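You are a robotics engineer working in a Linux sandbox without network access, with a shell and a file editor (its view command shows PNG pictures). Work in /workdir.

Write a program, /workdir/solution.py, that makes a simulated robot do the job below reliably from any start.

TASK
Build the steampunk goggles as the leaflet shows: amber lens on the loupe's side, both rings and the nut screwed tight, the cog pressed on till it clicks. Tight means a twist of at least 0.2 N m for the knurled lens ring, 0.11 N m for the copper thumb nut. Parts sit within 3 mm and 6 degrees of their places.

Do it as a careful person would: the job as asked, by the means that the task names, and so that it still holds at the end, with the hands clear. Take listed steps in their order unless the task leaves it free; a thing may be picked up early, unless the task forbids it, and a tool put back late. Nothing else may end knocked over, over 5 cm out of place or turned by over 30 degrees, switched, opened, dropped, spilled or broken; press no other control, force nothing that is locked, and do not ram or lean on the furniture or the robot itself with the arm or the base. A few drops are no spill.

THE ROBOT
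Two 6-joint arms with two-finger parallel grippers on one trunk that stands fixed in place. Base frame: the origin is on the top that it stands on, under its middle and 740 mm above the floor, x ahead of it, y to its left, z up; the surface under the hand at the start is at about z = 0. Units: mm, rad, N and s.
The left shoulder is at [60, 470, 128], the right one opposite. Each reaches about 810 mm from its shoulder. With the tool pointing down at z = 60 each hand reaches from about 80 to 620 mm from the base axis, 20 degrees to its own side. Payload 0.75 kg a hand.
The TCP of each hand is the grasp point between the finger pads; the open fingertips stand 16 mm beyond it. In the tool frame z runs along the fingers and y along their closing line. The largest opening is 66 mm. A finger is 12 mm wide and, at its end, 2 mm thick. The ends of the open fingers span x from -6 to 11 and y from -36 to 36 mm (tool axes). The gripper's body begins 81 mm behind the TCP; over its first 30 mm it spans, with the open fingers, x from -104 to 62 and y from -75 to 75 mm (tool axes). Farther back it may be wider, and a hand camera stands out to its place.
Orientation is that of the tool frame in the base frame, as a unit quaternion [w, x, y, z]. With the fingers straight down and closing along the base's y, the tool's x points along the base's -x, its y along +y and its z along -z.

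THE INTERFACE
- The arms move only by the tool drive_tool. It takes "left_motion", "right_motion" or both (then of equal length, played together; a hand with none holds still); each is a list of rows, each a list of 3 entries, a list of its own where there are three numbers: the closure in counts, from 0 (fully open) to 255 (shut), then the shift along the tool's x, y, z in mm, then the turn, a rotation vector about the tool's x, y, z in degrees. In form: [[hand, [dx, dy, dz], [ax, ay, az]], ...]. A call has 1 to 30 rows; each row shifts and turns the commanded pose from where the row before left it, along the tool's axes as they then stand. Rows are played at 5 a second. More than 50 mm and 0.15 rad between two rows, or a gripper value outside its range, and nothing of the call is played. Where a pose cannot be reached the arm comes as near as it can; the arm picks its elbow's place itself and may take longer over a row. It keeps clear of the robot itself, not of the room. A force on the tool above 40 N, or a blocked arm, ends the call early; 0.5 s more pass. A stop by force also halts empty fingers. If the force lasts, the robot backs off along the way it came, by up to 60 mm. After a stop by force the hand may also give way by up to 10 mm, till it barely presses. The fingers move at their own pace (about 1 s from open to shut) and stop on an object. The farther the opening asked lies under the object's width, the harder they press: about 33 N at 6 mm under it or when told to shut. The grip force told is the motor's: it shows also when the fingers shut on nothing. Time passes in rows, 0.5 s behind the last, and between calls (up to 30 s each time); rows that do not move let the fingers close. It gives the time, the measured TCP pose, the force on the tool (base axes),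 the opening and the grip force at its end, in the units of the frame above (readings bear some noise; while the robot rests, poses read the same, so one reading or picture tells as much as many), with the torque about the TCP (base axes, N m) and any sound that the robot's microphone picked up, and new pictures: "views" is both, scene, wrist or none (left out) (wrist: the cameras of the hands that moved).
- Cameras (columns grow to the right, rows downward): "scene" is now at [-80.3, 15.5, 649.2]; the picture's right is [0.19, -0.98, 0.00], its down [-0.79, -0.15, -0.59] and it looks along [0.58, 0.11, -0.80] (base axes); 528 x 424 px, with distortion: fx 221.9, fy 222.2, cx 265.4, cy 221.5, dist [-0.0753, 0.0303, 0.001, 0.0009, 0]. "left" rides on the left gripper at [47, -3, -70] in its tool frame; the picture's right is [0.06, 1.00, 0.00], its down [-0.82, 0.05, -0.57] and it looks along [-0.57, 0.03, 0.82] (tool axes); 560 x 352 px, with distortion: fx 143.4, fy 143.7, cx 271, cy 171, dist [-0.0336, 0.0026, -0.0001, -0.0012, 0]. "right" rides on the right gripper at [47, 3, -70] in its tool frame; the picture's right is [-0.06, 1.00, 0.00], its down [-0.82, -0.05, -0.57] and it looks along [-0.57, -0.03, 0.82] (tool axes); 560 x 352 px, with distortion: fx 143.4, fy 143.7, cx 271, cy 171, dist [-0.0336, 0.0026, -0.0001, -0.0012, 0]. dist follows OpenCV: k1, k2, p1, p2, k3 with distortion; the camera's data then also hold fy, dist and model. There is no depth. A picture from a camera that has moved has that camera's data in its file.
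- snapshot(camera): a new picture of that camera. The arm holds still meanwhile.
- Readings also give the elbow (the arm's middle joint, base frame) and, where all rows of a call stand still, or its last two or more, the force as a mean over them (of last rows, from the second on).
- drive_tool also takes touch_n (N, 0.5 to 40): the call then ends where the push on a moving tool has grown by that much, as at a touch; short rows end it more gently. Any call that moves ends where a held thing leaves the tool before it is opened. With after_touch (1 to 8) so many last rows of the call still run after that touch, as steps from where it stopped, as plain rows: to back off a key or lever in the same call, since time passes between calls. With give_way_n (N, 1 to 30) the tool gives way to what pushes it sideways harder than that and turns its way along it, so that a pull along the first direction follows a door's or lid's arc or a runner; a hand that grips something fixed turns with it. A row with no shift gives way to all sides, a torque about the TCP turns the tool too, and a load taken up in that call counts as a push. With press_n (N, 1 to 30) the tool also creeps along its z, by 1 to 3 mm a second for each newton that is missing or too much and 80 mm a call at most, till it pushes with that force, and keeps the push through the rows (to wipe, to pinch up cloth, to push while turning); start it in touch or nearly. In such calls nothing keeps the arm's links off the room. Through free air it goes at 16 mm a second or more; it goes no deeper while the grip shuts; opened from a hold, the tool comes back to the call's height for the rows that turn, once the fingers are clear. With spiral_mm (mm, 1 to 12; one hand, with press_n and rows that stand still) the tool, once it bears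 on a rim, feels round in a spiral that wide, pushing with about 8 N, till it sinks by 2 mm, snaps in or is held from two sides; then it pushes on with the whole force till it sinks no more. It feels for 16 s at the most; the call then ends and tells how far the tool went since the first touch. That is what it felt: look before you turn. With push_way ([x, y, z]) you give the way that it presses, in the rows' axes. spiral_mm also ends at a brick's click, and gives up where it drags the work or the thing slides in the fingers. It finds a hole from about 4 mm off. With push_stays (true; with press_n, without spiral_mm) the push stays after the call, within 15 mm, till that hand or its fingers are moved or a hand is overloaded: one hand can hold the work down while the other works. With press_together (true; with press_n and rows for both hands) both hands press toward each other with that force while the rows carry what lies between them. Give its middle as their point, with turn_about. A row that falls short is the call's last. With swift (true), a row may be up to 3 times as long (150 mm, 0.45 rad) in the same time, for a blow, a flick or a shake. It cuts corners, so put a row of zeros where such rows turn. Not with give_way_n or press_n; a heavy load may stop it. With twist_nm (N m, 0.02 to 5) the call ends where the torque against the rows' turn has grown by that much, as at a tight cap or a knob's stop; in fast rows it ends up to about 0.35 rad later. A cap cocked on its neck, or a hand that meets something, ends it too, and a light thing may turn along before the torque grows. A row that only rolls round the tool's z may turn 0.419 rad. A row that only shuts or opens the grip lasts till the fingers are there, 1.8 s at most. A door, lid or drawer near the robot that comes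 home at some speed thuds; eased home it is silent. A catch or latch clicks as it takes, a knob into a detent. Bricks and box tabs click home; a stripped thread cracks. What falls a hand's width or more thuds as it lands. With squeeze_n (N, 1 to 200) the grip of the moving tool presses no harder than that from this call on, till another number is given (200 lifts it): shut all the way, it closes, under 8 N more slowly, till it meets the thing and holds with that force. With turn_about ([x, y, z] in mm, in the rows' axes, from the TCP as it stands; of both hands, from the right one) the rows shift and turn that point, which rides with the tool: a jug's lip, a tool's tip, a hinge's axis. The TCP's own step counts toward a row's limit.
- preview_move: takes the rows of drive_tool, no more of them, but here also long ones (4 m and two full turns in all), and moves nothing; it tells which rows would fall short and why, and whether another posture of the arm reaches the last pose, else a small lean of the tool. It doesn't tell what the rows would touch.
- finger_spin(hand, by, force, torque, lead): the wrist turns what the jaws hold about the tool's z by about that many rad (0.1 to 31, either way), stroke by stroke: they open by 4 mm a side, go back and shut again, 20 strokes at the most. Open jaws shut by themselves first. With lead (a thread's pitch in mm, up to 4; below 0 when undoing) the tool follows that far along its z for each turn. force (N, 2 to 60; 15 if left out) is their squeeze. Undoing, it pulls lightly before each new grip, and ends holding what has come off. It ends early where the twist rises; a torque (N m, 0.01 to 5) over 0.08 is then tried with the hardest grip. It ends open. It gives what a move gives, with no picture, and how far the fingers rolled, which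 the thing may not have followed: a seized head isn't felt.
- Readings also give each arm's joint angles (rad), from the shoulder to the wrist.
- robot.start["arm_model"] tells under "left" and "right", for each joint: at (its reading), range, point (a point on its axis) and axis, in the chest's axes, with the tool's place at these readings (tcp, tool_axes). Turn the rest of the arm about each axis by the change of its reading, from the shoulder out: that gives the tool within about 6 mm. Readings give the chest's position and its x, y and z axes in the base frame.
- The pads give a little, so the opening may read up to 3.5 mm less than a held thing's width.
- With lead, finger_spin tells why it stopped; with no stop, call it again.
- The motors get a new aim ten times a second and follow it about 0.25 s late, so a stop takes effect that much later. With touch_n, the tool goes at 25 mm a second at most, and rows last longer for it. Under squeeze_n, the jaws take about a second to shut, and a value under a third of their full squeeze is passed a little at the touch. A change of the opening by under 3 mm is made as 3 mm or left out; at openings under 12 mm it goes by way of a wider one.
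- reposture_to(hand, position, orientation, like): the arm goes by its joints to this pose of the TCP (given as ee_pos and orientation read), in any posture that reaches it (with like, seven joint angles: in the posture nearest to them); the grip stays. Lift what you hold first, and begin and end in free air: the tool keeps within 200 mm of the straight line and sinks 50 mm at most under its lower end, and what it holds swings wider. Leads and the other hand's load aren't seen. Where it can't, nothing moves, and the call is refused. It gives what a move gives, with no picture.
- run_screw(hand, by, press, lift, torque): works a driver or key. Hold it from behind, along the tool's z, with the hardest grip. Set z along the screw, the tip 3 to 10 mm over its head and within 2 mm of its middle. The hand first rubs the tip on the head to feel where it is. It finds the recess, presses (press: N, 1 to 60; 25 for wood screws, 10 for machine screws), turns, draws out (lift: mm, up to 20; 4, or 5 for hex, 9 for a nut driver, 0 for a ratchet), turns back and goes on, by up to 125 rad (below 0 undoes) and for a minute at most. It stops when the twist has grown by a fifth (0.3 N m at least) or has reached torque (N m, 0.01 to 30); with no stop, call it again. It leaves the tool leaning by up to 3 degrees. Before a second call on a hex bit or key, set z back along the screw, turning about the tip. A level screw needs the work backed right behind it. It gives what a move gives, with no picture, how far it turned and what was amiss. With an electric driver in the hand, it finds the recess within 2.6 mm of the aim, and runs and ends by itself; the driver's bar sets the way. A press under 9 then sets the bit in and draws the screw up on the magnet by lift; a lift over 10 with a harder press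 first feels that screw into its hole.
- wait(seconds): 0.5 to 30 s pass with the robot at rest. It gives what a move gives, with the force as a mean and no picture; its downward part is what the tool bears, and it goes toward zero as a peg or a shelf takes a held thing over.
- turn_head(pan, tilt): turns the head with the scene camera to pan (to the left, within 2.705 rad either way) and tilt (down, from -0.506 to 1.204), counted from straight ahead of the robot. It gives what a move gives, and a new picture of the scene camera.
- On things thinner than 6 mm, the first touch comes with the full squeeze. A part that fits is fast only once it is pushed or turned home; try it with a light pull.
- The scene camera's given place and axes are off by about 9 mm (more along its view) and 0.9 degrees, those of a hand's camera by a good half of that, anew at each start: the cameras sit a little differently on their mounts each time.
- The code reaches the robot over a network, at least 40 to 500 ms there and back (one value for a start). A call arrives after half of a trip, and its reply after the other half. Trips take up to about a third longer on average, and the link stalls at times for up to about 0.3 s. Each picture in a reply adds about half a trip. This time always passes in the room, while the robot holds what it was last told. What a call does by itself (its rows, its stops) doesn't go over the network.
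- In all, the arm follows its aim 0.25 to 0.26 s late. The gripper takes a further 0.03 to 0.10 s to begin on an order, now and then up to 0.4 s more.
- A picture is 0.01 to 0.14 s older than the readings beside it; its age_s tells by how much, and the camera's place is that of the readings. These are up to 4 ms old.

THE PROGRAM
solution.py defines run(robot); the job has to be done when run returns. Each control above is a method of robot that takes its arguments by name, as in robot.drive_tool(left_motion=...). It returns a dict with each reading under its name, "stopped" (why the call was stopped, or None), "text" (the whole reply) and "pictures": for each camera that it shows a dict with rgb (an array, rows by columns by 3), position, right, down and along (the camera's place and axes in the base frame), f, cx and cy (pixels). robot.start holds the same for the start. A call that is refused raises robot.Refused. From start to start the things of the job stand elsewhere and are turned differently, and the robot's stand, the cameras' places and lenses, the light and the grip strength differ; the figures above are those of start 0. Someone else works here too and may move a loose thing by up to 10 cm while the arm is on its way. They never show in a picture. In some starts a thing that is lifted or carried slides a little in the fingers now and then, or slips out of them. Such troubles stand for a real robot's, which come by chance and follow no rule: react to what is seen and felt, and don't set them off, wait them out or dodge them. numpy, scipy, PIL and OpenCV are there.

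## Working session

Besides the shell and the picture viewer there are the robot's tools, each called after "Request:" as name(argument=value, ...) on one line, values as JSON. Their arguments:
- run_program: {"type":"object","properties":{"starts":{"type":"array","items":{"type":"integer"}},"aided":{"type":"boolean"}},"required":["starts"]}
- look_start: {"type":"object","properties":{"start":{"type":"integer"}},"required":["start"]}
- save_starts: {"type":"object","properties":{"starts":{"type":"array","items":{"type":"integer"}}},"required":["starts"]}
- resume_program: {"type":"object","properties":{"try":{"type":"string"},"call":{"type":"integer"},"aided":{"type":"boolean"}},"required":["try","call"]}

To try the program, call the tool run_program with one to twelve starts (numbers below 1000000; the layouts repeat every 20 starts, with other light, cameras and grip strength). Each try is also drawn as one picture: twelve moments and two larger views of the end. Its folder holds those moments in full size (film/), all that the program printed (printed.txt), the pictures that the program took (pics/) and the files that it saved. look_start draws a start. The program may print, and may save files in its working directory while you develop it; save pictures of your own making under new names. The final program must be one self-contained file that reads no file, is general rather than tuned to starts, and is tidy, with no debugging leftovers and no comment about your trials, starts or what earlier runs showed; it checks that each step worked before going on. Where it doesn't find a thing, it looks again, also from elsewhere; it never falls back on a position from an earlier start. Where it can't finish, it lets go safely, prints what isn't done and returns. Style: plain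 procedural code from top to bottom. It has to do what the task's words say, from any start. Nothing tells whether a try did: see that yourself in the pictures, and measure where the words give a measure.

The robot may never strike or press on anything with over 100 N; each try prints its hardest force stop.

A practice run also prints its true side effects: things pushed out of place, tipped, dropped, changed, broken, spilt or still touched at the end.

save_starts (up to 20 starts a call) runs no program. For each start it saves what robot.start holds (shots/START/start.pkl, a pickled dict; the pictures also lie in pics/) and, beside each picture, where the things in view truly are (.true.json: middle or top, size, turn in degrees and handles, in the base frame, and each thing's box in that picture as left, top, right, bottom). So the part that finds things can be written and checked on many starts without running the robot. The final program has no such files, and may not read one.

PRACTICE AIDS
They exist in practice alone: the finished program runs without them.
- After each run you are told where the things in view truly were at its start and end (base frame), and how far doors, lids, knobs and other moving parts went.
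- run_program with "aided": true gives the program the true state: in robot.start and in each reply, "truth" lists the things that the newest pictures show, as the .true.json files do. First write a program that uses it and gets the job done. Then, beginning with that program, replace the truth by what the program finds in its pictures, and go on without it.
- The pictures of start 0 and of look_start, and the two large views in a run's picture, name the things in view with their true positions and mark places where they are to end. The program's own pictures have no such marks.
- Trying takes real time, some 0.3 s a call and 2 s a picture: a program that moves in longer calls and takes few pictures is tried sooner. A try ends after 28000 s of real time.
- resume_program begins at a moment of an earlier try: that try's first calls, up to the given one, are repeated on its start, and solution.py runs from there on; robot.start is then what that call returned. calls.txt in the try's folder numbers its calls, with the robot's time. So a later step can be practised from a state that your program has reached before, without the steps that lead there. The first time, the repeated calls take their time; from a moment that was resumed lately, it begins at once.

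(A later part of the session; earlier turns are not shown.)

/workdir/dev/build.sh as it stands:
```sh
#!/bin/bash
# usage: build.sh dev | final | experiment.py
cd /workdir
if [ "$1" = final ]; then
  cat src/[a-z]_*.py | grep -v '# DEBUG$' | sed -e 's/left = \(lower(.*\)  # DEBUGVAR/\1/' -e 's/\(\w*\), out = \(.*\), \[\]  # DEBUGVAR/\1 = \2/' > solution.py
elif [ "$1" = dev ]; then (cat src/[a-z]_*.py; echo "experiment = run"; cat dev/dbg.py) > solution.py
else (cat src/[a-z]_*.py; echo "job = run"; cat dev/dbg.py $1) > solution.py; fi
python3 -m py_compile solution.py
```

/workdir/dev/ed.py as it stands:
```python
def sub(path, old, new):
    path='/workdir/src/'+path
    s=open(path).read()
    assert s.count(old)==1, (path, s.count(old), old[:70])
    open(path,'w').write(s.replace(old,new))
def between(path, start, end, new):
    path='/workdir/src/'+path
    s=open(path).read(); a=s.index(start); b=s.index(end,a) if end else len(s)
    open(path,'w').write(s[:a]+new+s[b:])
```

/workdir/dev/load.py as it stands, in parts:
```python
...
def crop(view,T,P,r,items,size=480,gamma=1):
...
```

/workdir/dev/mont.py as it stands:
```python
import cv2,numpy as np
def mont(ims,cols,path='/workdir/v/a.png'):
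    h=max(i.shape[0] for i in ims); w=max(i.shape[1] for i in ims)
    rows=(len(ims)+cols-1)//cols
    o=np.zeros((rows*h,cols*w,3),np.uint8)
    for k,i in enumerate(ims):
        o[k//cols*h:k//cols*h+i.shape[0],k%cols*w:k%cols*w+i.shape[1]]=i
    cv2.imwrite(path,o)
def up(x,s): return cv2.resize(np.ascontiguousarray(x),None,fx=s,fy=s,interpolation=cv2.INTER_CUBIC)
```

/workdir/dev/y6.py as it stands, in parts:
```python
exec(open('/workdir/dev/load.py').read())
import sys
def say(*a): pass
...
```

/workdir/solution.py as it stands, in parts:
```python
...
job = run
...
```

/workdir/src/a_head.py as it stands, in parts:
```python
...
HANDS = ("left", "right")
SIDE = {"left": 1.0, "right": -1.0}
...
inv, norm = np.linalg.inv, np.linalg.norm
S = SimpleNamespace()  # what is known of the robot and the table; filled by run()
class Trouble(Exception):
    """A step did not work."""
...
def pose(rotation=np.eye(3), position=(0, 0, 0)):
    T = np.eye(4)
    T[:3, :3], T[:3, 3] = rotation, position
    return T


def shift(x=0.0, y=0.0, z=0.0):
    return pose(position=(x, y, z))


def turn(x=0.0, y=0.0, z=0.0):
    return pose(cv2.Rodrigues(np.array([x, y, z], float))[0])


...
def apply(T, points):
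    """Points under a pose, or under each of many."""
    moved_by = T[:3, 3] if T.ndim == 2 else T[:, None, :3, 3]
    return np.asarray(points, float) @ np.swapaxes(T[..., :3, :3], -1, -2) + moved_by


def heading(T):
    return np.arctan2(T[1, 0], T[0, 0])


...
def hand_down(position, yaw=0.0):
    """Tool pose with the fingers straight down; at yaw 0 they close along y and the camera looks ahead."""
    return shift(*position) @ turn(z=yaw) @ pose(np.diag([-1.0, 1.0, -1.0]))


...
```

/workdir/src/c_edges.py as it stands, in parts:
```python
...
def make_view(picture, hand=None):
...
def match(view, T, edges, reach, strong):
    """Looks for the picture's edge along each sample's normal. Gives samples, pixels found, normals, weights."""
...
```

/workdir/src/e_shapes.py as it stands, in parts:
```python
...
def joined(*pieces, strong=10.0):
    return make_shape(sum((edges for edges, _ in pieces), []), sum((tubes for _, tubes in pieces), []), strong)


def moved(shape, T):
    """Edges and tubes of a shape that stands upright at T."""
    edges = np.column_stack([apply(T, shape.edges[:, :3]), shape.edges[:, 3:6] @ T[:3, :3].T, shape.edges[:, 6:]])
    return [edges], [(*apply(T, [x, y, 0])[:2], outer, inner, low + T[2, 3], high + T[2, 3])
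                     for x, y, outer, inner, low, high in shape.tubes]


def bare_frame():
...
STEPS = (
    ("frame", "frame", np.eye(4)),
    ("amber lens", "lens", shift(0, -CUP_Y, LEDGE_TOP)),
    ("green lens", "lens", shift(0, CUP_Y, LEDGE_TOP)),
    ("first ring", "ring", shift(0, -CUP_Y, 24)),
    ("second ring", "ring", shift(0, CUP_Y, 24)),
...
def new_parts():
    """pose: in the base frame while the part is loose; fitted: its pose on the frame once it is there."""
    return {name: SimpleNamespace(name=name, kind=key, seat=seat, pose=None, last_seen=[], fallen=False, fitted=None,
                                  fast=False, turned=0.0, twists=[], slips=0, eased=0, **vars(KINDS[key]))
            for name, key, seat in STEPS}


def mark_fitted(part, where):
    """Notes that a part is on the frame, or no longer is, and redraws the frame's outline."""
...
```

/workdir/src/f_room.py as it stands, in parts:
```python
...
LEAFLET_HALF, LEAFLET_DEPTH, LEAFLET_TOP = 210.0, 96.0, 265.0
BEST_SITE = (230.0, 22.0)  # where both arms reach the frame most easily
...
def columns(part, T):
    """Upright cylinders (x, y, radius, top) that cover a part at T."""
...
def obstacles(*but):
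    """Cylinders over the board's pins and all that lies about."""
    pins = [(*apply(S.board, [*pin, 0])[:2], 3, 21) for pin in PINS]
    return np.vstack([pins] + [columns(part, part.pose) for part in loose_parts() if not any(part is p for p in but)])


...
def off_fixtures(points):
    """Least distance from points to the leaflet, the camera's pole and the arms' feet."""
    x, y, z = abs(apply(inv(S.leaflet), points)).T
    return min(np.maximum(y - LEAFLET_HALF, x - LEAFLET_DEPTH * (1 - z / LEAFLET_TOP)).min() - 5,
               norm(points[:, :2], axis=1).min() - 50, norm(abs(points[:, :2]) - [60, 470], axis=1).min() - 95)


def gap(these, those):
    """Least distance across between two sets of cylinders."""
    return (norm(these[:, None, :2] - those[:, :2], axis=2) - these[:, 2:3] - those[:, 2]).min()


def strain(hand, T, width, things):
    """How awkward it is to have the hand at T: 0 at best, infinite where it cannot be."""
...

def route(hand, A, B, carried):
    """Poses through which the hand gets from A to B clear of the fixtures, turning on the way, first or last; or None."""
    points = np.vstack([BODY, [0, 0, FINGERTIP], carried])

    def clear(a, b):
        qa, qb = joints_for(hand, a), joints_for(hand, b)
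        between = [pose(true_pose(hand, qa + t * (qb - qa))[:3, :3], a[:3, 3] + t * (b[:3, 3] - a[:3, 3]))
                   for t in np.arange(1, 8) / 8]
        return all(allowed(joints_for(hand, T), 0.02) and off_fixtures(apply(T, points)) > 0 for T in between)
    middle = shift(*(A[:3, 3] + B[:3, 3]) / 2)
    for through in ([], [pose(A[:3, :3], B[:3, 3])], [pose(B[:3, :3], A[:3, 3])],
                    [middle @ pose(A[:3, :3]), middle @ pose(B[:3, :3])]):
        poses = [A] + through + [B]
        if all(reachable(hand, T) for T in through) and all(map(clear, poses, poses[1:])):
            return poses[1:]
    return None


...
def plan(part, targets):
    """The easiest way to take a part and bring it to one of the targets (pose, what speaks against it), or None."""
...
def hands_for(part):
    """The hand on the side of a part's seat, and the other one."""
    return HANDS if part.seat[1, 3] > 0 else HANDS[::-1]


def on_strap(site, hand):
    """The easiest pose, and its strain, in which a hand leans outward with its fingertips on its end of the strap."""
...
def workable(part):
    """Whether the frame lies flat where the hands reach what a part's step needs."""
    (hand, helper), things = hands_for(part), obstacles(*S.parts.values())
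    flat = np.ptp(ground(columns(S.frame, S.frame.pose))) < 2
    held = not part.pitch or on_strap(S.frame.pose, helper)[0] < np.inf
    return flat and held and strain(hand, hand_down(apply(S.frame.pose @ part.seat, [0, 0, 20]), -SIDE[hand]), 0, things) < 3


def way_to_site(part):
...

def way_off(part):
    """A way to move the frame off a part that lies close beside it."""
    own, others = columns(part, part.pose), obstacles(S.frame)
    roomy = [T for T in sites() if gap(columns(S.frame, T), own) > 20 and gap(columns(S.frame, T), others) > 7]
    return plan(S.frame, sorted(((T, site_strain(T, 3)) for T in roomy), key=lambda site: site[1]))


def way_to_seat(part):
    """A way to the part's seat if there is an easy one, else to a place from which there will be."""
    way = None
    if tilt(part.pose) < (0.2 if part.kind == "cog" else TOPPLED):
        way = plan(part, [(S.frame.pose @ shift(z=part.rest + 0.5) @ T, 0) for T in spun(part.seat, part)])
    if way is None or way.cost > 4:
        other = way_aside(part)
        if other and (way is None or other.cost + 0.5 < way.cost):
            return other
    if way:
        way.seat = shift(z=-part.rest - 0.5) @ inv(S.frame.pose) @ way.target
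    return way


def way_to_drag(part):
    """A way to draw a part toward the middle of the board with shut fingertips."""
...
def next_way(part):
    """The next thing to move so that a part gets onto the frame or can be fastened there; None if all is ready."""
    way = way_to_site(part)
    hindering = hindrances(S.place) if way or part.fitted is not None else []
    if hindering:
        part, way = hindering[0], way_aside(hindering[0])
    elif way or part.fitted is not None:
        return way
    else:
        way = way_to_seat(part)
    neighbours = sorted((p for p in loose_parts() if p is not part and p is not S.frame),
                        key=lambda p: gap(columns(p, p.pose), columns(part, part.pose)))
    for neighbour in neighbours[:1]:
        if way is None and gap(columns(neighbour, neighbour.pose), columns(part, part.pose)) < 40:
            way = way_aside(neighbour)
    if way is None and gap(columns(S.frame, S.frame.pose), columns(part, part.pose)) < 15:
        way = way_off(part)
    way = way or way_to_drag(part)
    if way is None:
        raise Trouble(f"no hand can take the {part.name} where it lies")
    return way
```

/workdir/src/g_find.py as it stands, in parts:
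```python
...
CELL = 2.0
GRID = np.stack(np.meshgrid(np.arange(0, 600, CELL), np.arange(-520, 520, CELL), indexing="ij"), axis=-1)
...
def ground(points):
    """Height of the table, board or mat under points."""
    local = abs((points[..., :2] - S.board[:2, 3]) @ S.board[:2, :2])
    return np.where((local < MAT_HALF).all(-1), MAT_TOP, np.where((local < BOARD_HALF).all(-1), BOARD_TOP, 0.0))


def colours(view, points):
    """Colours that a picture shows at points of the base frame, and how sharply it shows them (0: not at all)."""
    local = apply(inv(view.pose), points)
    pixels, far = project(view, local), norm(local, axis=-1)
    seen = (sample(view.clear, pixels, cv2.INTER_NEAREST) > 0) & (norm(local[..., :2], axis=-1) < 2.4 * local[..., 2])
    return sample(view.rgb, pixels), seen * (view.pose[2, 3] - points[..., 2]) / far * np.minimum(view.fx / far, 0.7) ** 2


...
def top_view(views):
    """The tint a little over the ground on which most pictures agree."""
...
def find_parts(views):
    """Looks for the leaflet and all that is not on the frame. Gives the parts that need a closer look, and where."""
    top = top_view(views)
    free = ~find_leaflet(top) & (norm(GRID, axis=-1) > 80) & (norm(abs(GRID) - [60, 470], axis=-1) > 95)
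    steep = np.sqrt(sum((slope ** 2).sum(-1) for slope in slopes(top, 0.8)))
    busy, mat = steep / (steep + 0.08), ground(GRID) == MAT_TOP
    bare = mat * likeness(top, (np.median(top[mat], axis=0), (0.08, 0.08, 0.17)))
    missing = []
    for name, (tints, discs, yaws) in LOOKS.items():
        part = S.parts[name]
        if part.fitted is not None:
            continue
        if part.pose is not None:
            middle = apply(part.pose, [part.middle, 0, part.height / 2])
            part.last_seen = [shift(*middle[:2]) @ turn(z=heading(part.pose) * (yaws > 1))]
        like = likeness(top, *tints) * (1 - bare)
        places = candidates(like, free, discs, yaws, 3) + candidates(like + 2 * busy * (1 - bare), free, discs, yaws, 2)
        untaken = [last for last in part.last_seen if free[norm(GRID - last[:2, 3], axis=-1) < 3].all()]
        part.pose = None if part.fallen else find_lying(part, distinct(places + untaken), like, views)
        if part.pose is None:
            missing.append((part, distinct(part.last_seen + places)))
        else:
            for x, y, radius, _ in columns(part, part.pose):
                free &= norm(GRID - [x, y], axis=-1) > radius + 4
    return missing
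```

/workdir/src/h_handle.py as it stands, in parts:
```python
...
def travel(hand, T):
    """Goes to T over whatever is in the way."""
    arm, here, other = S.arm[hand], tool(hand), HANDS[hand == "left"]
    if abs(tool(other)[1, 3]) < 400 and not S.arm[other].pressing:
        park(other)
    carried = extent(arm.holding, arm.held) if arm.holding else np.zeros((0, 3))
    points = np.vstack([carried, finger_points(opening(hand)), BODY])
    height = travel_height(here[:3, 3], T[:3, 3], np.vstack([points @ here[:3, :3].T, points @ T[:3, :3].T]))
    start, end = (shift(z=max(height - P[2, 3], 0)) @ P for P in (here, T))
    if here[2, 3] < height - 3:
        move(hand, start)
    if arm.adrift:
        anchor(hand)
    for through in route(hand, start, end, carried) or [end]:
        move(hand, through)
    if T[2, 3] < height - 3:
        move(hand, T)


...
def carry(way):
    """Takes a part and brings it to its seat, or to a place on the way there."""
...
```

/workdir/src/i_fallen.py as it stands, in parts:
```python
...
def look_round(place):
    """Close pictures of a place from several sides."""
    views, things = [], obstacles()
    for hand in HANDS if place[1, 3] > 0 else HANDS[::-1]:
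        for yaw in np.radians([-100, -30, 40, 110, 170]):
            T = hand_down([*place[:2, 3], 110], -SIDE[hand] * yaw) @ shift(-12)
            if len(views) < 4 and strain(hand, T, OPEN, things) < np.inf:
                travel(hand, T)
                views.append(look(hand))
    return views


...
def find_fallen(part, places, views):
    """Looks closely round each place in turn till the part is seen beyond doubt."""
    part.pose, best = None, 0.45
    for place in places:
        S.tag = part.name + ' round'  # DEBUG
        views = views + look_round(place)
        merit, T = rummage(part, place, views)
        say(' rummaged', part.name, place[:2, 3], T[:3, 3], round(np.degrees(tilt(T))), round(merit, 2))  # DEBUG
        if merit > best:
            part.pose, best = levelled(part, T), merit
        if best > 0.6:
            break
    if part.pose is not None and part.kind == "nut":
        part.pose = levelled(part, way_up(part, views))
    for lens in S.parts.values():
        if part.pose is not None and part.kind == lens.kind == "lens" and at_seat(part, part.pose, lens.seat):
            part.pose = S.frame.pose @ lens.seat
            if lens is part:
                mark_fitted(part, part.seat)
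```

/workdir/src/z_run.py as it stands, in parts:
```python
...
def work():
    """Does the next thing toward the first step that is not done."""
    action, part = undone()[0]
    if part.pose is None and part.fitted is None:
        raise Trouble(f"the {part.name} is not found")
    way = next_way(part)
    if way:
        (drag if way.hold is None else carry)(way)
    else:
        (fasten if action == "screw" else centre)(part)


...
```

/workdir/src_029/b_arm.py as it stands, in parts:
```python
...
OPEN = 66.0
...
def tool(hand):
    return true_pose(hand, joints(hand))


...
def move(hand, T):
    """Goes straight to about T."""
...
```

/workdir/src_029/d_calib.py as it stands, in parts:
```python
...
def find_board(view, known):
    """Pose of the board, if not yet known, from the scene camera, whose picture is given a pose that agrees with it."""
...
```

View /workdir/runs/032_start149/film.png

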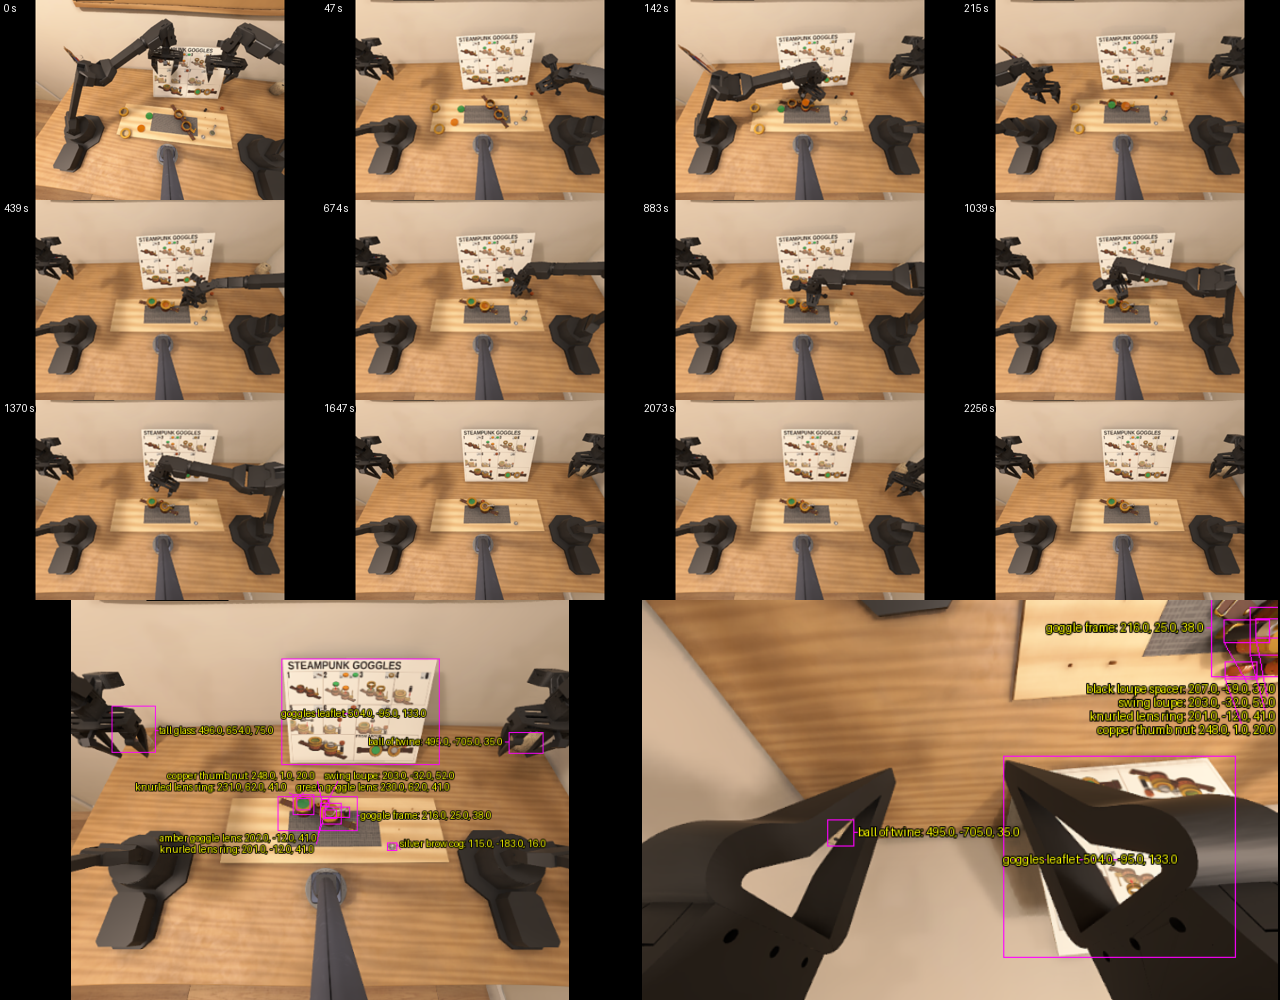

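```bash
cd /workdir && cp -r src src_032 && cat > dev/tmp.py <<'E'
import sys; sys.path.insert(0,'/workdir/dev')
from ed import *
sub('f_room.py','''def route(hand, A, B, carried):''','''def route(hand, A, B, carried=np.zeros((0, 3)), margin=0.0):''')
sub('f_room.py','''off_fixtures(apply(T, points)) > 0 for T in between)''','''off_fixtures(apply(T, points)) > margin for T in between)''')
sub('h_handle.py','''    for through in route(hand, start, end, carried) or [end]:
        move(hand, through)
''','''    if not route(hand, start, end, carried): say('NOROUTE', start[:3, 3], end[:3, 3], bool(route(hand, start, end, carried, -10)))  # DEBUG
    way = route(hand, start, end, carried) or route(hand, start, end, carried, -10)
    if way is None:
        raise Trouble(f"the {hand} hand has no clear way")
    for through in way:
        move(hand, through)
''')
sub('i_fallen.py','''            if len(views) < 4 and strain(hand, T, OPEN, things) < np.inf:
''','''            if len(views) < 4 and strain(hand, T, OPEN, things) < np.inf and route(hand, tool(hand), T, margin=15):
''')
sub('i_fallen.py','''        if merit > best:
''','''        if merit > best and off_fixtures(T[None, :3, 3]) > 15:
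''')
sub('g_find.py','''(norm(abs(GRID) - [60, 470], axis=-1) > 95)''','''(norm(abs(GRID) - [60, 470], axis=-1) > 118)''')
between('f_room.py','def way_off(part):','def way_to_seat(part):','''def way_off(point, radius):
    """A way to move the frame out of a circle round a point, if it is in there."""
    zone, others, targets = np.array([[*point[:2], radius]]), obstacles(S.frame), []
    if gap(columns(S.frame, S.frame.pose), zone) > 0:
        return None
    for x, y, yaw in product(range(170, 330, 25), range(-180, 261, 40), np.radians(np.arange(-90, 91, 30))):
        T = shift(x, y, ground(np.array([x, y]))) @ turn(z=yaw)
        footprint = columns(S.frame, T)
        if gap(footprint, zone) > 5 and gap(footprint, others) > 10 and np.ptp(ground(footprint)) < 2:
            targets.append((T, norm(T[:2, 3] - BEST_SITE) / 60 + abs(yaw)))
    return plan(S.frame, sorted(targets, key=lambda target: target[1]))


''')
sub('f_room.py','''    if way is None and gap(columns(S.frame, S.frame.pose), columns(part, part.pose)) < 15:
        way = way_off(part)
    way = way or way_to_drag(part)
''','''    way = way or way_off(apply(part.pose, [part.middle, 0, 0]), part.radius + part.middle + 35) or way_to_drag(part)
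''')
sub('f_room.py','''    """Whether the frame lies flat where the hands reach what a part's step needs."""
    (hand, helper), things = hands_for(part), obstacles(*S.parts.values())
    flat = np.ptp(ground(columns(S.frame, S.frame.pose))) < 2
    held = not part.pitch or on_strap(S.frame.pose, helper)[0] < np.inf
    return flat and held and strain(hand, hand_down(apply(S.frame.pose @ part.seat, [0, 0, 20]), -SIDE[hand]), 0, things) < 3
''','''    """Whether the frame lies flat where the hands reach what a part's step needs."""
    (hand, helper), site = hands_for(part), S.frame.pose
    over_seat = hand_down(apply(site @ part.seat, [0, 0, 20]), -SIDE[hand])
    if np.ptp(ground(columns(S.frame, site))) > 2 or strain(hand, over_seat, 0, obstacles(*S.parts.values())) > 3:
        return False
    return not part.pitch or (abs(heading(site)) < 1 and norm(site[:2, 3] - BEST_SITE) < 130 and on_strap(site, helper)[0] < np.inf)
''')
sub('e_shapes.py','''last_seen=[], fallen=False, fitted=None,
                                  fast=False,''','''last_seen=[], fallen=False, sought=0,
                                  fitted=None, fast=False,''')
sub('i_fallen.py','''    part.pose, best = None, 0.45
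''','''    part.pose, part.sought, best = None, part.sought + 1, 0.45
''')
sub('z_run.py','''    if part.pose is None and part.fitted is None:
        raise Trouble(f"the {part.name} is not found")
''','''    if part.fitted is None and part.last_seen and (part.pose is None or part.sought > 2) and uncover(part):
        return
    if part.pose is None and part.fitted is None:
        raise Trouble(f"the {part.name} is not found")
''')
open('/workdir/src/i_fallen.py','a').write('''

def uncover(part):
    """Moves the frame away from where a part is lost or hard to make out. Tells whether there was a way to do so."""
    way = way_off(part.last_seen[0][:3, 3], 70)
    if way:
        carry(way)
        part.sought, S.sure = 0, False
    return bool(way)
''')
E
python3 dev/tmp.py && dev/build.sh dev && cat dev/mkstate.py dev/s1.py; timeout 500 python3 dev/y6.py 100,101,102,103 nut:1.57,spacer:1.57,cog:2.1,amber_lens:0
```

```text
# mkstate.py RUN clock fitted_count frame_x frame_y -> dev/state.py (prelude for resumed experiments)
from load import *
import base64
run_,clock,count,fx,fy=sys.argv[1],float(sys.argv[2]),int(sys.argv[3]),float(sys.argv[4]),float(sys.argv[5])
d=pickle.load(open(f'/workdir/runs/{run_}/log.pkl','rb'))
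for k,v in d['state'].items(): setattr(S,k,v)
yaw=heading(S.frame.pose)
log=[e for e in d['log'] if e['reply']['clock']<=clock+0.3 and e['hand']]
cal={h:[e for e in log if e['hand']==h][-1]['calibration'] for h in HANDS}
for h in HANDS: S.arm[h].calibration=cal[h]
cog=S.parts['cog'].pose
S.parts=new_parts(); S.frame=S.parts['frame']
for name,_,seat in STEPS[1:count+1]: mark_fitted(S.parts[name],seat)
e=log[-1]; S.reply=e['reply']; v=make_view(e['picture'],e['hand'])
T=shift(fx,fy,10)@turn(z=yaw)
for s in (4,1): 
    T,q=refit(S.frame.shape,T,[v],spread(s,0.8,0.005,0.02*s),600,5); print(T[:3,3],np.degrees(heading(T)),q)
st=dict(board=S.board,leaflet=S.leaflet,cal=cal,frame=T,cog=cog,count=count,wood=S.wood)
open('/workdir/dev/state.py','w').write(f'''
import base64
ST=pickle.loads(base64.b64decode({base64.b64encode(pickle.dumps(st))!r}))
def restore(robot):
    begin(robot); S.board,S.leaflet,S.wood=ST['board'],ST['leaflet'],ST['wood']
    S.parts=new_parts(); S.frame=S.parts['frame']; S.sure,S.troubles=True,0
    for h in HANDS:
        S.arm[h].calibration=ST['cal'][h]; S.arm[h].doubt=np.diag(CALIBRATION_SPREAD**2)*0.01; S.arm[h].sightings=[]
    for name,_,seat in STEPS[1:ST['count']+1]:
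        mark_fitted(S.parts[name],seat); S.parts[name].fast=name!='nut' and name!='loupe'
    S.frame.pose=S.site=ST['frame']; S.parts['cog'].pose=ST['cog']
''')
import glob,re,numpy as np
np.set_printoptions(precision=2,suppress=True,linewidth=200)
for f in sorted(glob.glob('/workdir/runs/028*/debug.txt')):
    seqs=[];cur=[];last=0;g=None
    for l in open(f):
        m=re.search(r'regrip .* w([\d.]+) g([\d.]+)',l)
        if m: w,g=float(m[1]),float(m[2])
        if ' stroke ' in l:
            p=[(float(a),float(b)) for a,b in re.findall(r'(\d+\.\d):(-?\d\.\d\d)',l)]
            if not p: continue
            if p[0][0]<last-3 and cur: seqs.append((cur,ww,g)); cur=[]
            cur+=p; last=p[-1][0]; ww=w
    if cur: seqs.append((cur,ww,g))
    for s,w,g in seqs:
        s=np.array(s); b=np.percentile(s[:,1],40); gr=s[:,1]-b
        nut=w<30
        free=gr[s[:,0]<(36.5 if nut else 8.3)]
        if len(free)<3: continue
        print(f.split('/')[-2][-3:],f.split('/')[-2][:3],'nut ' if nut else 'ring',f'g{g:.0f} end {s[-1,0]:.1f} base {b:.2f} sd {free.std():.3f} max {free.max():.2f} n>.07 {(free>.07).sum()}/{len(free)}',' '.join(f'{a:.1f}:{x:.2f}' for a,x in zip(s[-8:,0],gr[-8:])))
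100 nut 1.57 [ 130. -147.] gap 90 DRAG 23.5 nut.r3.0(0.00,0.00)->(225,-155,t1.6) nut.r4.8(0.62,0.73)->(232,-160,t0.2) nut.r0.0(0.00,0.00)SEAT 6s
100 spacer 1.57 [282. -85.] gap 6 fra.l0.6(0.00,0.00)->(195,20,t0.0) spa.r5.0(0.30,1.05)->(293,-80,t0.2) spa.r0.1(0.00,0.00)SEAT 4s
100 cog 2.1 [286.  19.] gap 12 cog.r4.1(0.00,0.43)->(283,-120,t1.7) cog.r4.9(0.72,0.73)->(291,-41,t0.2) cog.r0.9(0.00,0.00)SEAT 8s
100 amber lens 0.0 [186. -70.] gap 5 amb.r1.0(0.00,0.00)SEAT 0s
101 nut 1.57 [178. -51.] gap 21 fra.l0.7(0.00,0.00)->(270,20,t0.0) DRAG 15.2 nut.r2.7(0.00,0.00)->(350,7,t1.6) nut.r4.3(0.62,0.73)->(351,-41,t0.2) nut.r0.1(0.00,0.00)SEAT 7s
101 spacer 1.57 [185. -67.] gap 24 fra.l0.7(0.00,0.00)->(270,20,t0.0) DRAG 12.8 spa.r6.4(0.30,1.05)->(352,-42,t0.2) spa.r0.2(0.00,0.00)SEAT 3s
101 cog 2.1 [280.  29.] gap 17 fra.l0.9(0.00,0.00)->(195,20,t0.0) cog.r3.3(0.00,0.43)->(255,-125,t1.7) cog.r4.8(0.72,0.73)->(261,-1,t0.2) cog.l0.7(0.00,0.00)SEAT 12s
101 amber lens 0.0 [176.  20.] gap 19 amb.l2.8(0.20,0.20)SEAT 0s
102 nut 1.57 [151. -68.] gap 54 DRAG 9.2 nut.r2.9(0.00,0.00)->(163,-120,t1.6) nut.r5.0(0.62,0.73)->(201,-199,t0.2) nut.r0.0(0.00,0.00)SEAT 7s
102 spacer 1.57 [188. -47.] gap 15 spa.r4.1(0.00,0.00)->(281,-89,t1.6) spa.r5.2(0.30,1.05)->(292,-2,t0.2) spa.r0.2(0.00,0.00)SEAT 4s
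102 cog 2.1 [284.  14.] gap 22 cog.l4.0(0.00,0.43)->(290,127,t1.7) cog.r5.8(0.62,0.83)->(291,-1,t0.2) cog.r0.6(0.00,0.00)SEAT 8s
102 amber lens 0.0 [162.  59.] gap 20 amb.l2.7(0.20,0.20)SEAT 0s
103 nut 1.57 [290. -60.] gap 11 fra.l0.6(0.00,0.00)->(195,20,t0.0) nut.r5.9(0.50,0.85)->(262,-40,t0.2) nut.r0.0(0.00,0.00)SEAT 5s
103 spacer 1.57 [282.   7.] gap 13 fra.l0.6(0.00,0.00)->(195,20,t0.0) spa.r4.9(0.50,0.85)->(263,-40,t0.2) spa.r0.1(0.00,0.00)SEAT 6s
103 cog 2.1 [134.  48.] gap 58 DRAG 24.0 DRAG 21.1 fra.l0.3(0.00,0.00)->(245,20,t0.0) DRAG 16.5 cog.l4.2(0.00,0.43)->(320,87,t1.7) 5s
103 amber lens 0.0 [185. -76.] gap 10 amb.r1.0(0.00,0.00)SEAT 0s
```

```bash
cd /workdir && for p in "142 771" "147 1478" "149 924"; do set -- $p; awk -v t=$2 '$2>t-4 && $2<t+4' runs/032_start$1/calls.txt | tr '\n' ';'; echo; done; cat > dev/x10.py <<'E'
CASES = {771: (4, 'spacer', (234.7, -44.7, 90)), 1478: (7, 'cog', (260.4, -5.7, 80)), 924: (6, 'nut', (222, -90.4, 80))}
_new_parts = new_parts
def new_parts():
    S.parts = _new_parts(); S.frame = S.parts['frame']
    count, name, at = CASES[min(CASES, key=lambda t: abs(t - S.robot.start['clock']))]
    for n, _, seat in STEPS[1:count + 1]:
        mark_fitted(S.parts[n], seat); S.parts[n].fast = n != 'loupe' or count > 6
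    S.parts[name].pose, S.parts[name].fallen = shift(*at), True
    return S.parts
_work = work
def work():
    S.begun = True
    name = CASES[min(CASES, key=lambda t: abs(t - S.robot.start['clock']))][1]
    if S.parts[name].fitted is not None: S.troubles = 99; return
    _work()
def experiment(robot):
    job(robot)
E
dev/build.sh dev/x10.py
```

```text
449 768.0 s drive_tool;450 769.4 s wait;451 770.8 s drive_tool;452 771.8 s drive_tool;453 772.9 s reposture_to;
1042 1474.7 s drive_tool;1043 1475.9 s drive_tool;1044 1476.9 s wait;1045 1478.5 s drive_tool;1046 1479.7 s drive_tool;1047 1480.8 s drive_tool;
670 920.8 s drive_tool;671 922.0 s drive_tool;672 923.0 s wait;673 924.5 s drive_tool;674 925.6 s drive_tool;675 926.8 s drive_tool;
```

Request:
resume_program(try="032_start142", call=451, aided=true)

```text
start 142: the program ran to its end; ended at 1497 s after 372 calls; force stops 0; side effects: none; picture: runs/033_start142/film.png
truly, at the start (base frame, mm): goggle frame middle [220.0, 25.0, 38.0], turned -90.0 degrees; green goggle lens middle [371.0, -33.0, 5.0], turned -80.0 degrees; amber goggle lens middle [154.0, 209.0, 14.0], turned -122.0 degrees; black loupe spacer middle [283.0, -33.0, 22.0], turned -137.0 degrees; swing loupe middle [181.0, -205.0, 13.0], turned -88.0 degrees; knurled lens ring middle [308.0, 256.0, 16.0], turned 18.0 degrees; knurled lens ring middle [170.0, 290.0, 16.0], turned -90.0 degrees; copper thumb nut middle [338.0, -209.0, 7.0], turned 178.0 degrees; silver brow cog middle [128.0, -192.0, 16.0], turned 21.0 degrees; goggles leaflet middle [524.0, 38.0, 133.0], turned -88.0 degrees; goggles project board middle [220.0, 25.0, 11.0], turned -90.0 degrees
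truly, at the end (base frame, mm): goggle frame middle [217.0, 53.0, 38.0], turned -103.0 degrees; green goggle lens middle [225.0, 92.0, 41.0], turned 174.0 degrees; amber goggle lens middle [208.0, 14.0, 41.0], turned -133.0 degrees; black loupe spacer middle [220.0, -32.0, 37.0], turned -25.0 degrees; swing loupe middle [181.0, -204.0, 13.0], turned -88.0 degrees; knurled lens ring middle [208.0, 14.0, 41.0], turned 18.0 degrees; knurled lens ring middle [225.0, 93.0, 41.0], turned 81.0 degrees; copper thumb nut middle [338.0, -209.0, 7.0], turned 178.0 degrees; silver brow cog middle [128.0, -191.0, 16.0], turned 21.0 degrees; ball of twine middle [545.0, -655.0, 35.0], turned 90.0 degrees; tall glass middle [547.0, 703.0, 75.0], turned 90.0 degrees
Not done: fit the loupe, fit the nut, screw the nut, centre the loupe, fit the cog
```

```bash
cd /workdir; grep -nE 'DROP|TROUBLE|FOUND|rummaged|PLAN|DRAG|NOROUTE|set down|held frame' runs/033_start142/debug.txt | cut -c1-230
```

```text
31:885s  rummaged spacer [234.7 -44.7] [212.12 -37.94  20.09] 2 0.42
42:914s  rummaged spacer [244.  44.] [209.72  33.89  17.37] 90 0.38
54:942s  rummaged spacer [244. -26.] [235.26 -46.03  26.91] 1 0.32
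66:966s  rummaged spacer [262. -44.] [228.19 -47.13  25.2 ] 12 0.36
77:991s  rummaged spacer [ 286. -282.] [ 313.71 -286.16    6.2 ] 70 0.21
88:1012s  rummaged spacer [ 128. -282.] [ 147.77 -304.54    8.32] 86 0.21
89:1012s FOUND {'fra': (214, 36, 10, 0), 'spa': None, 'lou': (179, -170, 9, 0), 'nut': (337, -204, 0, 0), 'cog': (128, -186, 9, 7)}
90:1012s PLAN frame left 2.0 [195. 100.  10.] 0.0
93:1045s  held frame [ 0.35  0.23 -0.37  0.31  4.66  0.02] 0.53/3 0.39/2 0.31/7 0.31/0
94:1050s  held frame [ 1.09 -0.12 -0.21  0.21  7.05 -0.58] 0.44/6 0.39/2 0.38/6 0.26/7
95:1064s  set down 0.4 F[-5.2  4.3  4.5] M[-0.03  0.    0.19] w53.9 g24.7 []
130:1186s  rummaged spacer [234.7 -44.7] [240.26 -42.82  14.86] 83 0.53
141:1208s  rummaged spacer [260. -44.] [242.77 -50.28  17.4 ] 85 0.52
152:1235s  rummaged spacer [212.  76.] [198.84  91.55  32.62] 15 0.31
163:1257s  rummaged spacer [224.  98.] [209.07  89.76  42.99] 4 0.3
174:1285s  rummaged spacer [246. -46.] [240.7  -43.09  15.97] 87 0.63
175:1285s FOUND {'fra': (196, 99, 10, 0), 'spa': (241, -43, 16, 86), 'lou': (179, -171, 9, 0), 'nut': (337, -204, 0, 0), 'cog': (132, -185, 9, 24)}
176:1285s PLAN frame left 5.0 [215.  60.  10.] 0.0
179:1315s  held frame [ 0.02  0.19 -0.19 -0.03  4.24 -0.58] 0.55/2 0.32/2 0.40/9 0.31/2
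180:1320s  held frame [ 0.52  0.06 -0.33 -0.1   4.68 -0.8 ] 0.51/3 0.36/3 0.25/3 0.23/6
181:1333s  set down 0.6 F[ 0.8 -2.2  6.3] M[0.16 0.04 0.01] w54.1 g24.6 []
183:1339s PLAN spacer right 4.5 [290.    37.16  10.51] 0.57
188:1403s  set down -0.0 F[0.7 0.2 6.9] M[-0.02  0.08  0.14] w12.5 g26.0 []
189:1409s PLAN spacer left 0.2 seat 0.01
```

Request:
resume_program(try="032_start149", call=673, aided=true)

```text
start 149: the program ran to its end; ended at 1470 s after 332 calls; force stops 1, the hardest at 55 N; side effects: none; picture: runs/034_start149/film.png
truly, at the start (base frame, mm): goggle frame middle [192.0, -67.0, 38.0], turned -147.0 degrees; green goggle lens middle [200.0, 124.0, 14.0], turned 6.0 degrees; amber goggle lens middle [120.0, 155.0, 14.0], turned -90.0 degrees; black loupe spacer middle [280.0, -205.0, 13.0], turned -169.0 degrees; swing loupe middle [159.0, -241.0, 13.0], turned 154.0 degrees; knurled lens ring middle [206.0, 278.0, 16.0], turned 103.0 degrees; knurled lens ring middle [81.0, 232.0, 16.0], turned -40.0 degrees; copper thumb nut middle [308.0, -312.0, 7.0], turned -98.0 degrees; silver brow cog middle [115.0, -183.0, 16.0], turned -23.0 degrees; goggles leaflet middle [457.0, -78.0, 133.0], turned -85.0 degrees; goggles project board middle [170.0, -25.0, 11.0], turned -90.0 degrees
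truly, at the end (base frame, mm): goggle frame middle [234.0, 37.0, 37.0], turned -89.0 degrees; green goggle lens middle [233.0, 77.0, 40.0], turned 39.0 degrees; amber goggle lens middle [234.0, -2.0, 40.0], turned -132.0 degrees; black loupe spacer middle [257.0, -44.0, 36.0], turned -99.0 degrees; swing loupe middle [244.0, -20.0, 52.0], turned 120.0 degrees; knurled lens ring middle [235.0, -3.0, 41.0], turned -77.0 degrees; knurled lens ring middle [234.0, 77.0, 41.0], turned 143.0 degrees; copper thumb nut middle [258.0, -44.0, 69.0], turned 126.0 degrees; silver brow cog middle [115.0, -183.0, 16.0], turned -23.0 degrees; tall glass middle [496.0, 654.0, 75.0], turned 90.0 degrees; ball of twine middle [495.0, -705.0, 35.0], turned 90.0 degrees; goggles leaflet middle [457.0, -78.0, 133.0], turned -85.0 degrees
Trouble: the right hand was held up: stopped in row 29 (right hand): the force on the tool passed its limit at 55 N (the readings are from after the stop); the commanded pose is now the measured one.
Not done: screw the nut, centre the loupe, fit the cog
```

```bash
cd /workdir; grep -nE 'DROP|TROUBLE|FOUND|rummaged|PLAN|DRAG|NOROUTE|set down|held frame' runs/034_start149/debug.txt | cut -c1-230;  python3 - <<'E'
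import sys; sys.path.insert(0,'/workdir/dev')
from load import *
d=pickle.load(open('runs/034_start149/log.pkl','rb'))
for i,e in enumerate(d['log']):
    c=e['reply']['clock']
    if 'round' in e['tag']: print(i,round(c),e['hand'],e['tag'],e['reply']['right_ee_pos'],e['reply']['right_orientation'],e['reply']['right_joint angles'])
E
```

```text
28:1022s  rummaged nut [222.  -90.4] [210.65 -66.33  58.44] 2 0.0
41:1043s  rummaged nut [244.  -4.] [242.78  -5.71  13.31] 20 0.53
54:1069s  rummaged nut [ 332. -434.] [ 356.21 -429.78   10.  ] 68 -0.2
55:1083s TROUBLE the right hand was held up: stopped in row 29 (right hand): the force on the tool passed its limit at 55 N (the readings are from after the stop); the commanded pose is now the measured one
82:1170s  rummaged nut [240.78  -4.38] [249.73  -1.71  20.25] 89 0.55
95:1196s  rummaged nut [ 254. -350.] [ 253.7  -345.64   21.86] 114 -0.08
108:1219s  rummaged nut [ 282. -442.] [ 271.3  -435.66   10.35] 83 -0.2
121:1240s  rummaged nut [246.  -6.] [241.74  -6.46  12.43] 16 0.52
122:1240s FOUND {'fra': (214, 16, 10, 0), 'nut': (250, -2, 20, 89), 'cog': (112, -193, 9, 0)}
123:1240s PLAN frame left 1.5 [195.  60.  10.] 0.0
126:1272s  held frame [-0.04  0.06 -0.1   0.15  2.85  0.11] 0.27/1 0.30/6 0.25/6 0.23/3
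127:1275s  held frame [ 0.16  0.1  -0.58  0.43  4.05  0.21] 0.30/4 0.31/6 0.25/7 0.22/2
128:1284s  set down 0.3 F[-1.8  3.6  5.2] M[ 0.28  0.25 -0.02] w53.4 g33.1 []
132:1288s PLAN nut right 2.8 [ 163.  -120.    20.5] 0.01
137:1331s  set down 2.0 F[-2.3 -5.   2.5] M[ 0.13 -0.07  0.14] w20.5 g32.9 []
138:1336s PLAN frame left 4.6 [228.  28.   9.] 0.0
141:1361s  held frame [ 0.26  0.38 -0.1   0.11  6.01 -0.75] 0.30/4 0.29/7 0.27/6 0.24/1
142:1365s  held frame [ 0.76 -0.16 -0.29  0.01  2.6   0.15] 0.31/3 0.32/3 0.30/10 0.25/4
143:1372s  set down 1.5 F[-2.3  4.5  5.9] M[-0.08  0.09  0.33] w53.6 g33.0 []
147:1376s PLAN nut right 5.0 [ 201.08 -198.92   10.31] 0.73
152:1418s  set down -0.1 F[-2.9 -3.7  7.5] M[0.   0.19 0.04] w20.5 g32.7 []
153:1422s PLAN nut right 0.1 seat 0.01
21 1013 right nut round [222.8, -87.6, 106.0] [0.013, 0.761, 0.648, 0.017] [1.187, 0.239, 0.0, 1.67, -0.04, 1.215, 2.93]
22 1016 right nut round [236.6, -81.0, 105.3] [0.021, 0.255, 0.967, 0.006] [1.162, 0.276, 0.0, 1.62, -0.04, 1.229, 1.691]
23 1019 right nut round [234.4, -67.3, 105.2] [0.02, -0.345, 0.938, -0.007] [1.18, 0.312, 0.0, 1.564, -0.04, 1.246, 0.485]
24 1022 right nut round [220.6, -63.6, 107.4] [-0.017, 0.823, -0.567, 0.017] [1.213, 0.302, 0.0, 1.574, -0.045, 1.243, -0.707]
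25 1035 right nut round [258.1, 5.5, 103.8] [0.022, 0.257, 0.966, 0.006] [1.192, 0.581, 0.0, 1.133, -0.042, 1.41, 1.717]
26 1038 right nut round [255.1, 20.3, 104.1] [0.022, -0.343, 0.939, -0.009] [1.208, 0.635, 0.0, 1.037, -0.044, 1.454, 0.513]
27 1040 right nut round [242.5, 23.7, 103.8] [-0.013, 0.819, -0.573, 0.019] [1.234, 0.63, 0.0, 1.047, -0.044, 1.449, -0.684]
28 1043 right nut round [235.3, 14.5, 105.3] [-0.005, 0.996, -0.085, 0.024] [1.241, 0.579, 0.0, 1.131, -0.045, 1.41, -1.724]
29 1061 right nut round [332.9, -437.3, 111.2] [0.026, 0.76, 0.649, 0.007] [0.145, -0.218, 0.0, 2.211, -0.038, 1.108, 1.892]
30 1064 right nut round [345.5, -430.3, 107.6] [0.017, 0.25, 0.968, -0.011] [0.161, -0.159, 0.0, 2.164, -0.037, 1.114, 0.682]
31 1066 right nut round [345.2, -416.9, 107.3] [0.009, -0.348, 0.937, -0.021] [0.211, -0.152, 0.0, 2.159, -0.044, 1.112, -0.483]
32 1069 right nut round [332.6, -413.0, 110.9] [0.0, 0.822, -0.57, 0.027] [0.236, -0.204, 0.0, 2.199, -0.045, 1.11, -1.676]
54 1161 right nut round [252.2, 4.8, 106.3] [0.02, 0.251, 0.968, 0.007] [1.201, 0.569, 0.0, 1.145, -0.038, 1.41, 1.714]
55 1164 right nut round [251.2, 20.1, 106.0] [0.02, -0.343, 0.939, -0.005] [1.213, 0.627, 0.0, 1.045, -0.037, 1.452, 0.517]
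56 1167 right nut round [238.5, 23.3, 106.2] [-0.015, 0.819, -0.574, 0.016] [1.239, 0.618, 0.0, 1.061, -0.04, 1.443, -0.677]
57 1170 right nut round [230.5, 14.6, 106.4] [-0.006, 0.996, -0.086, 0.022] [1.248, 0.571, 0.0, 1.141, -0.042, 1.408, -1.716]
58 1187 right nut round [258.5, -349.9, 114.1] [0.021, 0.759, 0.651, 0.021] [0.576, -0.375, 0.0, 2.34, -0.04, 1.129, 2.314]
59 1190 right nut round [270.2, -344.7, 110.6] [0.024, 0.254, 0.967, -0.002] [0.569, -0.312, 0.0, 2.302, -0.042, 1.124, 1.1]
60 1193 right nut round [268.2, -330.2, 109.8] [0.018, -0.35, 0.936, -0.014] [0.62, -0.29, 0.0, 2.283, -0.04, 1.121, -0.079]
61 1196 right nut round [255.3, -325.0, 114.0] [-0.016, 0.824, -0.566, 0.025] [0.67, -0.332, 0.0, 2.307, -0.042, 1.122, -1.251]
62 1210 right nut round [283.4, -444.7, 113.1] [0.027, 0.758, 0.651, 0.011] [0.143, -0.4, 0.0, 2.365, -0.038, 1.129, 1.88]
63 1213 right nut round [297.4, -437.4, 109.3] [0.021, 0.25, 0.968, -0.01] [0.164, -0.328, 0.0, 2.32, -0.038, 1.122, 0.688]
64 1216 right nut round [295.6, -423.7, 108.9] [0.011, -0.35, 0.936, -0.018] [0.222, -0.323, 0.0, 2.316, -0.038, 1.122, -0.476]
65 1219 right nut round [283.6, -419.9, 113.8] [-0.006, 0.824, -0.565, 0.03] [0.251, -0.386, 0.0, 2.351, -0.042, 1.129, -1.672]
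66 1232 right nut round [256.9, 5.0, 106.3] [0.021, 0.251, 0.968, 0.009] [1.194, 0.572, 0.0, 1.14, -0.04, 1.407, 1.707]
67 1235 right nut round [256.0, 19.0, 106.8] [0.021, -0.343, 0.939, -0.006] [1.204, 0.628, 0.0, 1.038, -0.04, 1.456, 0.506]
68 1238 right nut round [243.0, 22.6, 107.0] [-0.016, 0.82, -0.572, 0.017] [1.23, 0.621, 0.0, 1.054, -0.042, 1.447, -0.689]
69 1240 right nut round [235.4, 13.1, 107.7] [-0.005, 0.996, -0.085, 0.021] [1.237, 0.572, 0.0, 1.134, -0.042, 1.414, -1.726]
```

```bash
cd /workdir && cat > dev/tmp.py <<'E'
import sys; sys.path.insert(0,'/workdir/dev')
from ed import *
sub('f_room.py','''    """Least distance from points to the leaflet, the camera's pole and the arms' feet."""''','''    """Least distance from points to the leaflet, the wall behind it, the camera's pole and the arms' feet."""''')
sub('f_room.py','''.min() - 5,
               norm(points[:, :2], axis=1)''','''.min() - 5,
               S.leaflet[0, 3] + LEAFLET_DEPTH - points[:, 0].max() - 15,
               norm(points[:, :2], axis=1)''')
E
python3 dev/tmp.py; cat > dev/drops2.py <<'E'
import sys; sys.path.insert(0,'/workdir/dev')
from load import *
import re
def say(*a): pass
TRUTH_NAME = {'frame':'goggle frame','amber lens':'amber goggle lens','green lens':'green goggle lens','first ring':'knurled lens ring','second ring':'knurled lens ring',
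  'spacer':'black loupe spacer','loupe':'swing loupe','nut':'copper thumb nut','cog':'silver brow cog'}
def cases2(runs):
    for run in runs:
        d=pickle.load(open(run+'/log.pkl','rb'))
        for k,v in d['state'].items(): setattr(S,k,v)
        drops=[]
        for l in open(run+'/debug.txt'):
            m=re.match(r'(\d+)s DROP ([a-z ]+) [\d.]+ \[(.*)\]',l)
            if m: drops.append((float(m[1]),m[2],np.array(m[3].split(),float)))
        recs=list(S.records)
        for t0,name,drop in drops:
            k=[k for k,r in enumerate(recs) if d['log'][r['first']]['reply']['clock']>t0][0]; r=recs[k]
            for h in HANDS: S.arm[h].calibration=r['cal'][h]; S.arm[h].holding=None
            S.parts=new_parts(); S.frame=S.parts['frame']
            for m,p in S.parts.items(): p.pose=r['found'][m]; p.fitted=r['fitted'][m] if m!=name else None
            S.frame.shape=joined(bare_frame(), *(moved(p.shape, p.fitted) for p in S.parts.values() if p.fitted is not None),strong=15.0)
            views=[]
            for e in d['log'][r['first']:r['last']]:
                S.reply=e['reply']; v=make_view(e['picture'],e['hand']); v.entry=e; v.tag=e['tag']; views.append(v)
            find_board(views[0],S.board)
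            tr={}
            for e in d['log'][r['first']:r['last']]:
                for t in e['reply']['truth']: tr[(t['name'],round(t['centre'][0]/8),round(t['centre'][1]/8))]=t
            f=[t for t in tr.values() if t['name']=='goggle frame'][0]
            W=S.frame.pose@inv(shift(*f['centre'][:2],f['foot_top_z'][0])@turn(z=np.radians(f['yaw']+90)))
            ts=[dict(t,at=apply(W,t['centre'])) for t in tr.values() if t['name']==TRUTH_NAME[name]]
            t=min(ts,key=lambda t:norm(t['at']-drop))
            r['name']=name
            yield run,r,views,t,drop
E
cat > dev/y7.py <<'E'
import sys; sys.path.insert(0,'/workdir/dev')
import load
from drops2 import *
ims=[]
for run,r,views,t,drop in cases2(['/workdir/runs/032_start'+x for x in sys.argv[1].split(',')]):
    if r['name'] not in sys.argv[2]: continue
    sv=[v for v in views if not v.tag]
    top=top_view(sv)
    im=np.clip(np.exp(np.stack([top[...,1]+top[...,2],top[...,2],top[...,0]+top[...,2]],-1))*[120,170,210],0,255).astype(np.uint8)
    c=((t['at'][:2]-GRID[0,0])/CELL).astype(int); im=up(np.ascontiguousarray(im[max(c[0]-50,0):c[0]+50,c[1]-50:c[1]+50][::-1,::-1]),3); ims.append(im)
    sharp=np.array([colours(v,t['at'][None,None])[1][0,0] for v in views])
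    for k in np.argsort(-sharp)[[0,2,4]]: ims.append(crop(views[k],shift(*t['at']),[0,0,0],45,[],300))
    print(run[-3:],r['name'],t['at'],t['tilt'],drop)
mont(ims,4)
E
python3 dev/y7.py 142,147,149 spacer,cog,nut
```

```text
142 spacer [252.64 -40.37  16.  ] 90 [234.87 -42.12 110.77]
147 nut [ 287.56 -113.75   17.  ] 0 [ 289.74 -113.19  101.9 ]
147 cog [307.15  14.33  18.  ] 120 [260.99  -2.28  98.46]
149 nut [242.19  -4.1   20.  ] 90 [222.75 -91.82 103.11]
```

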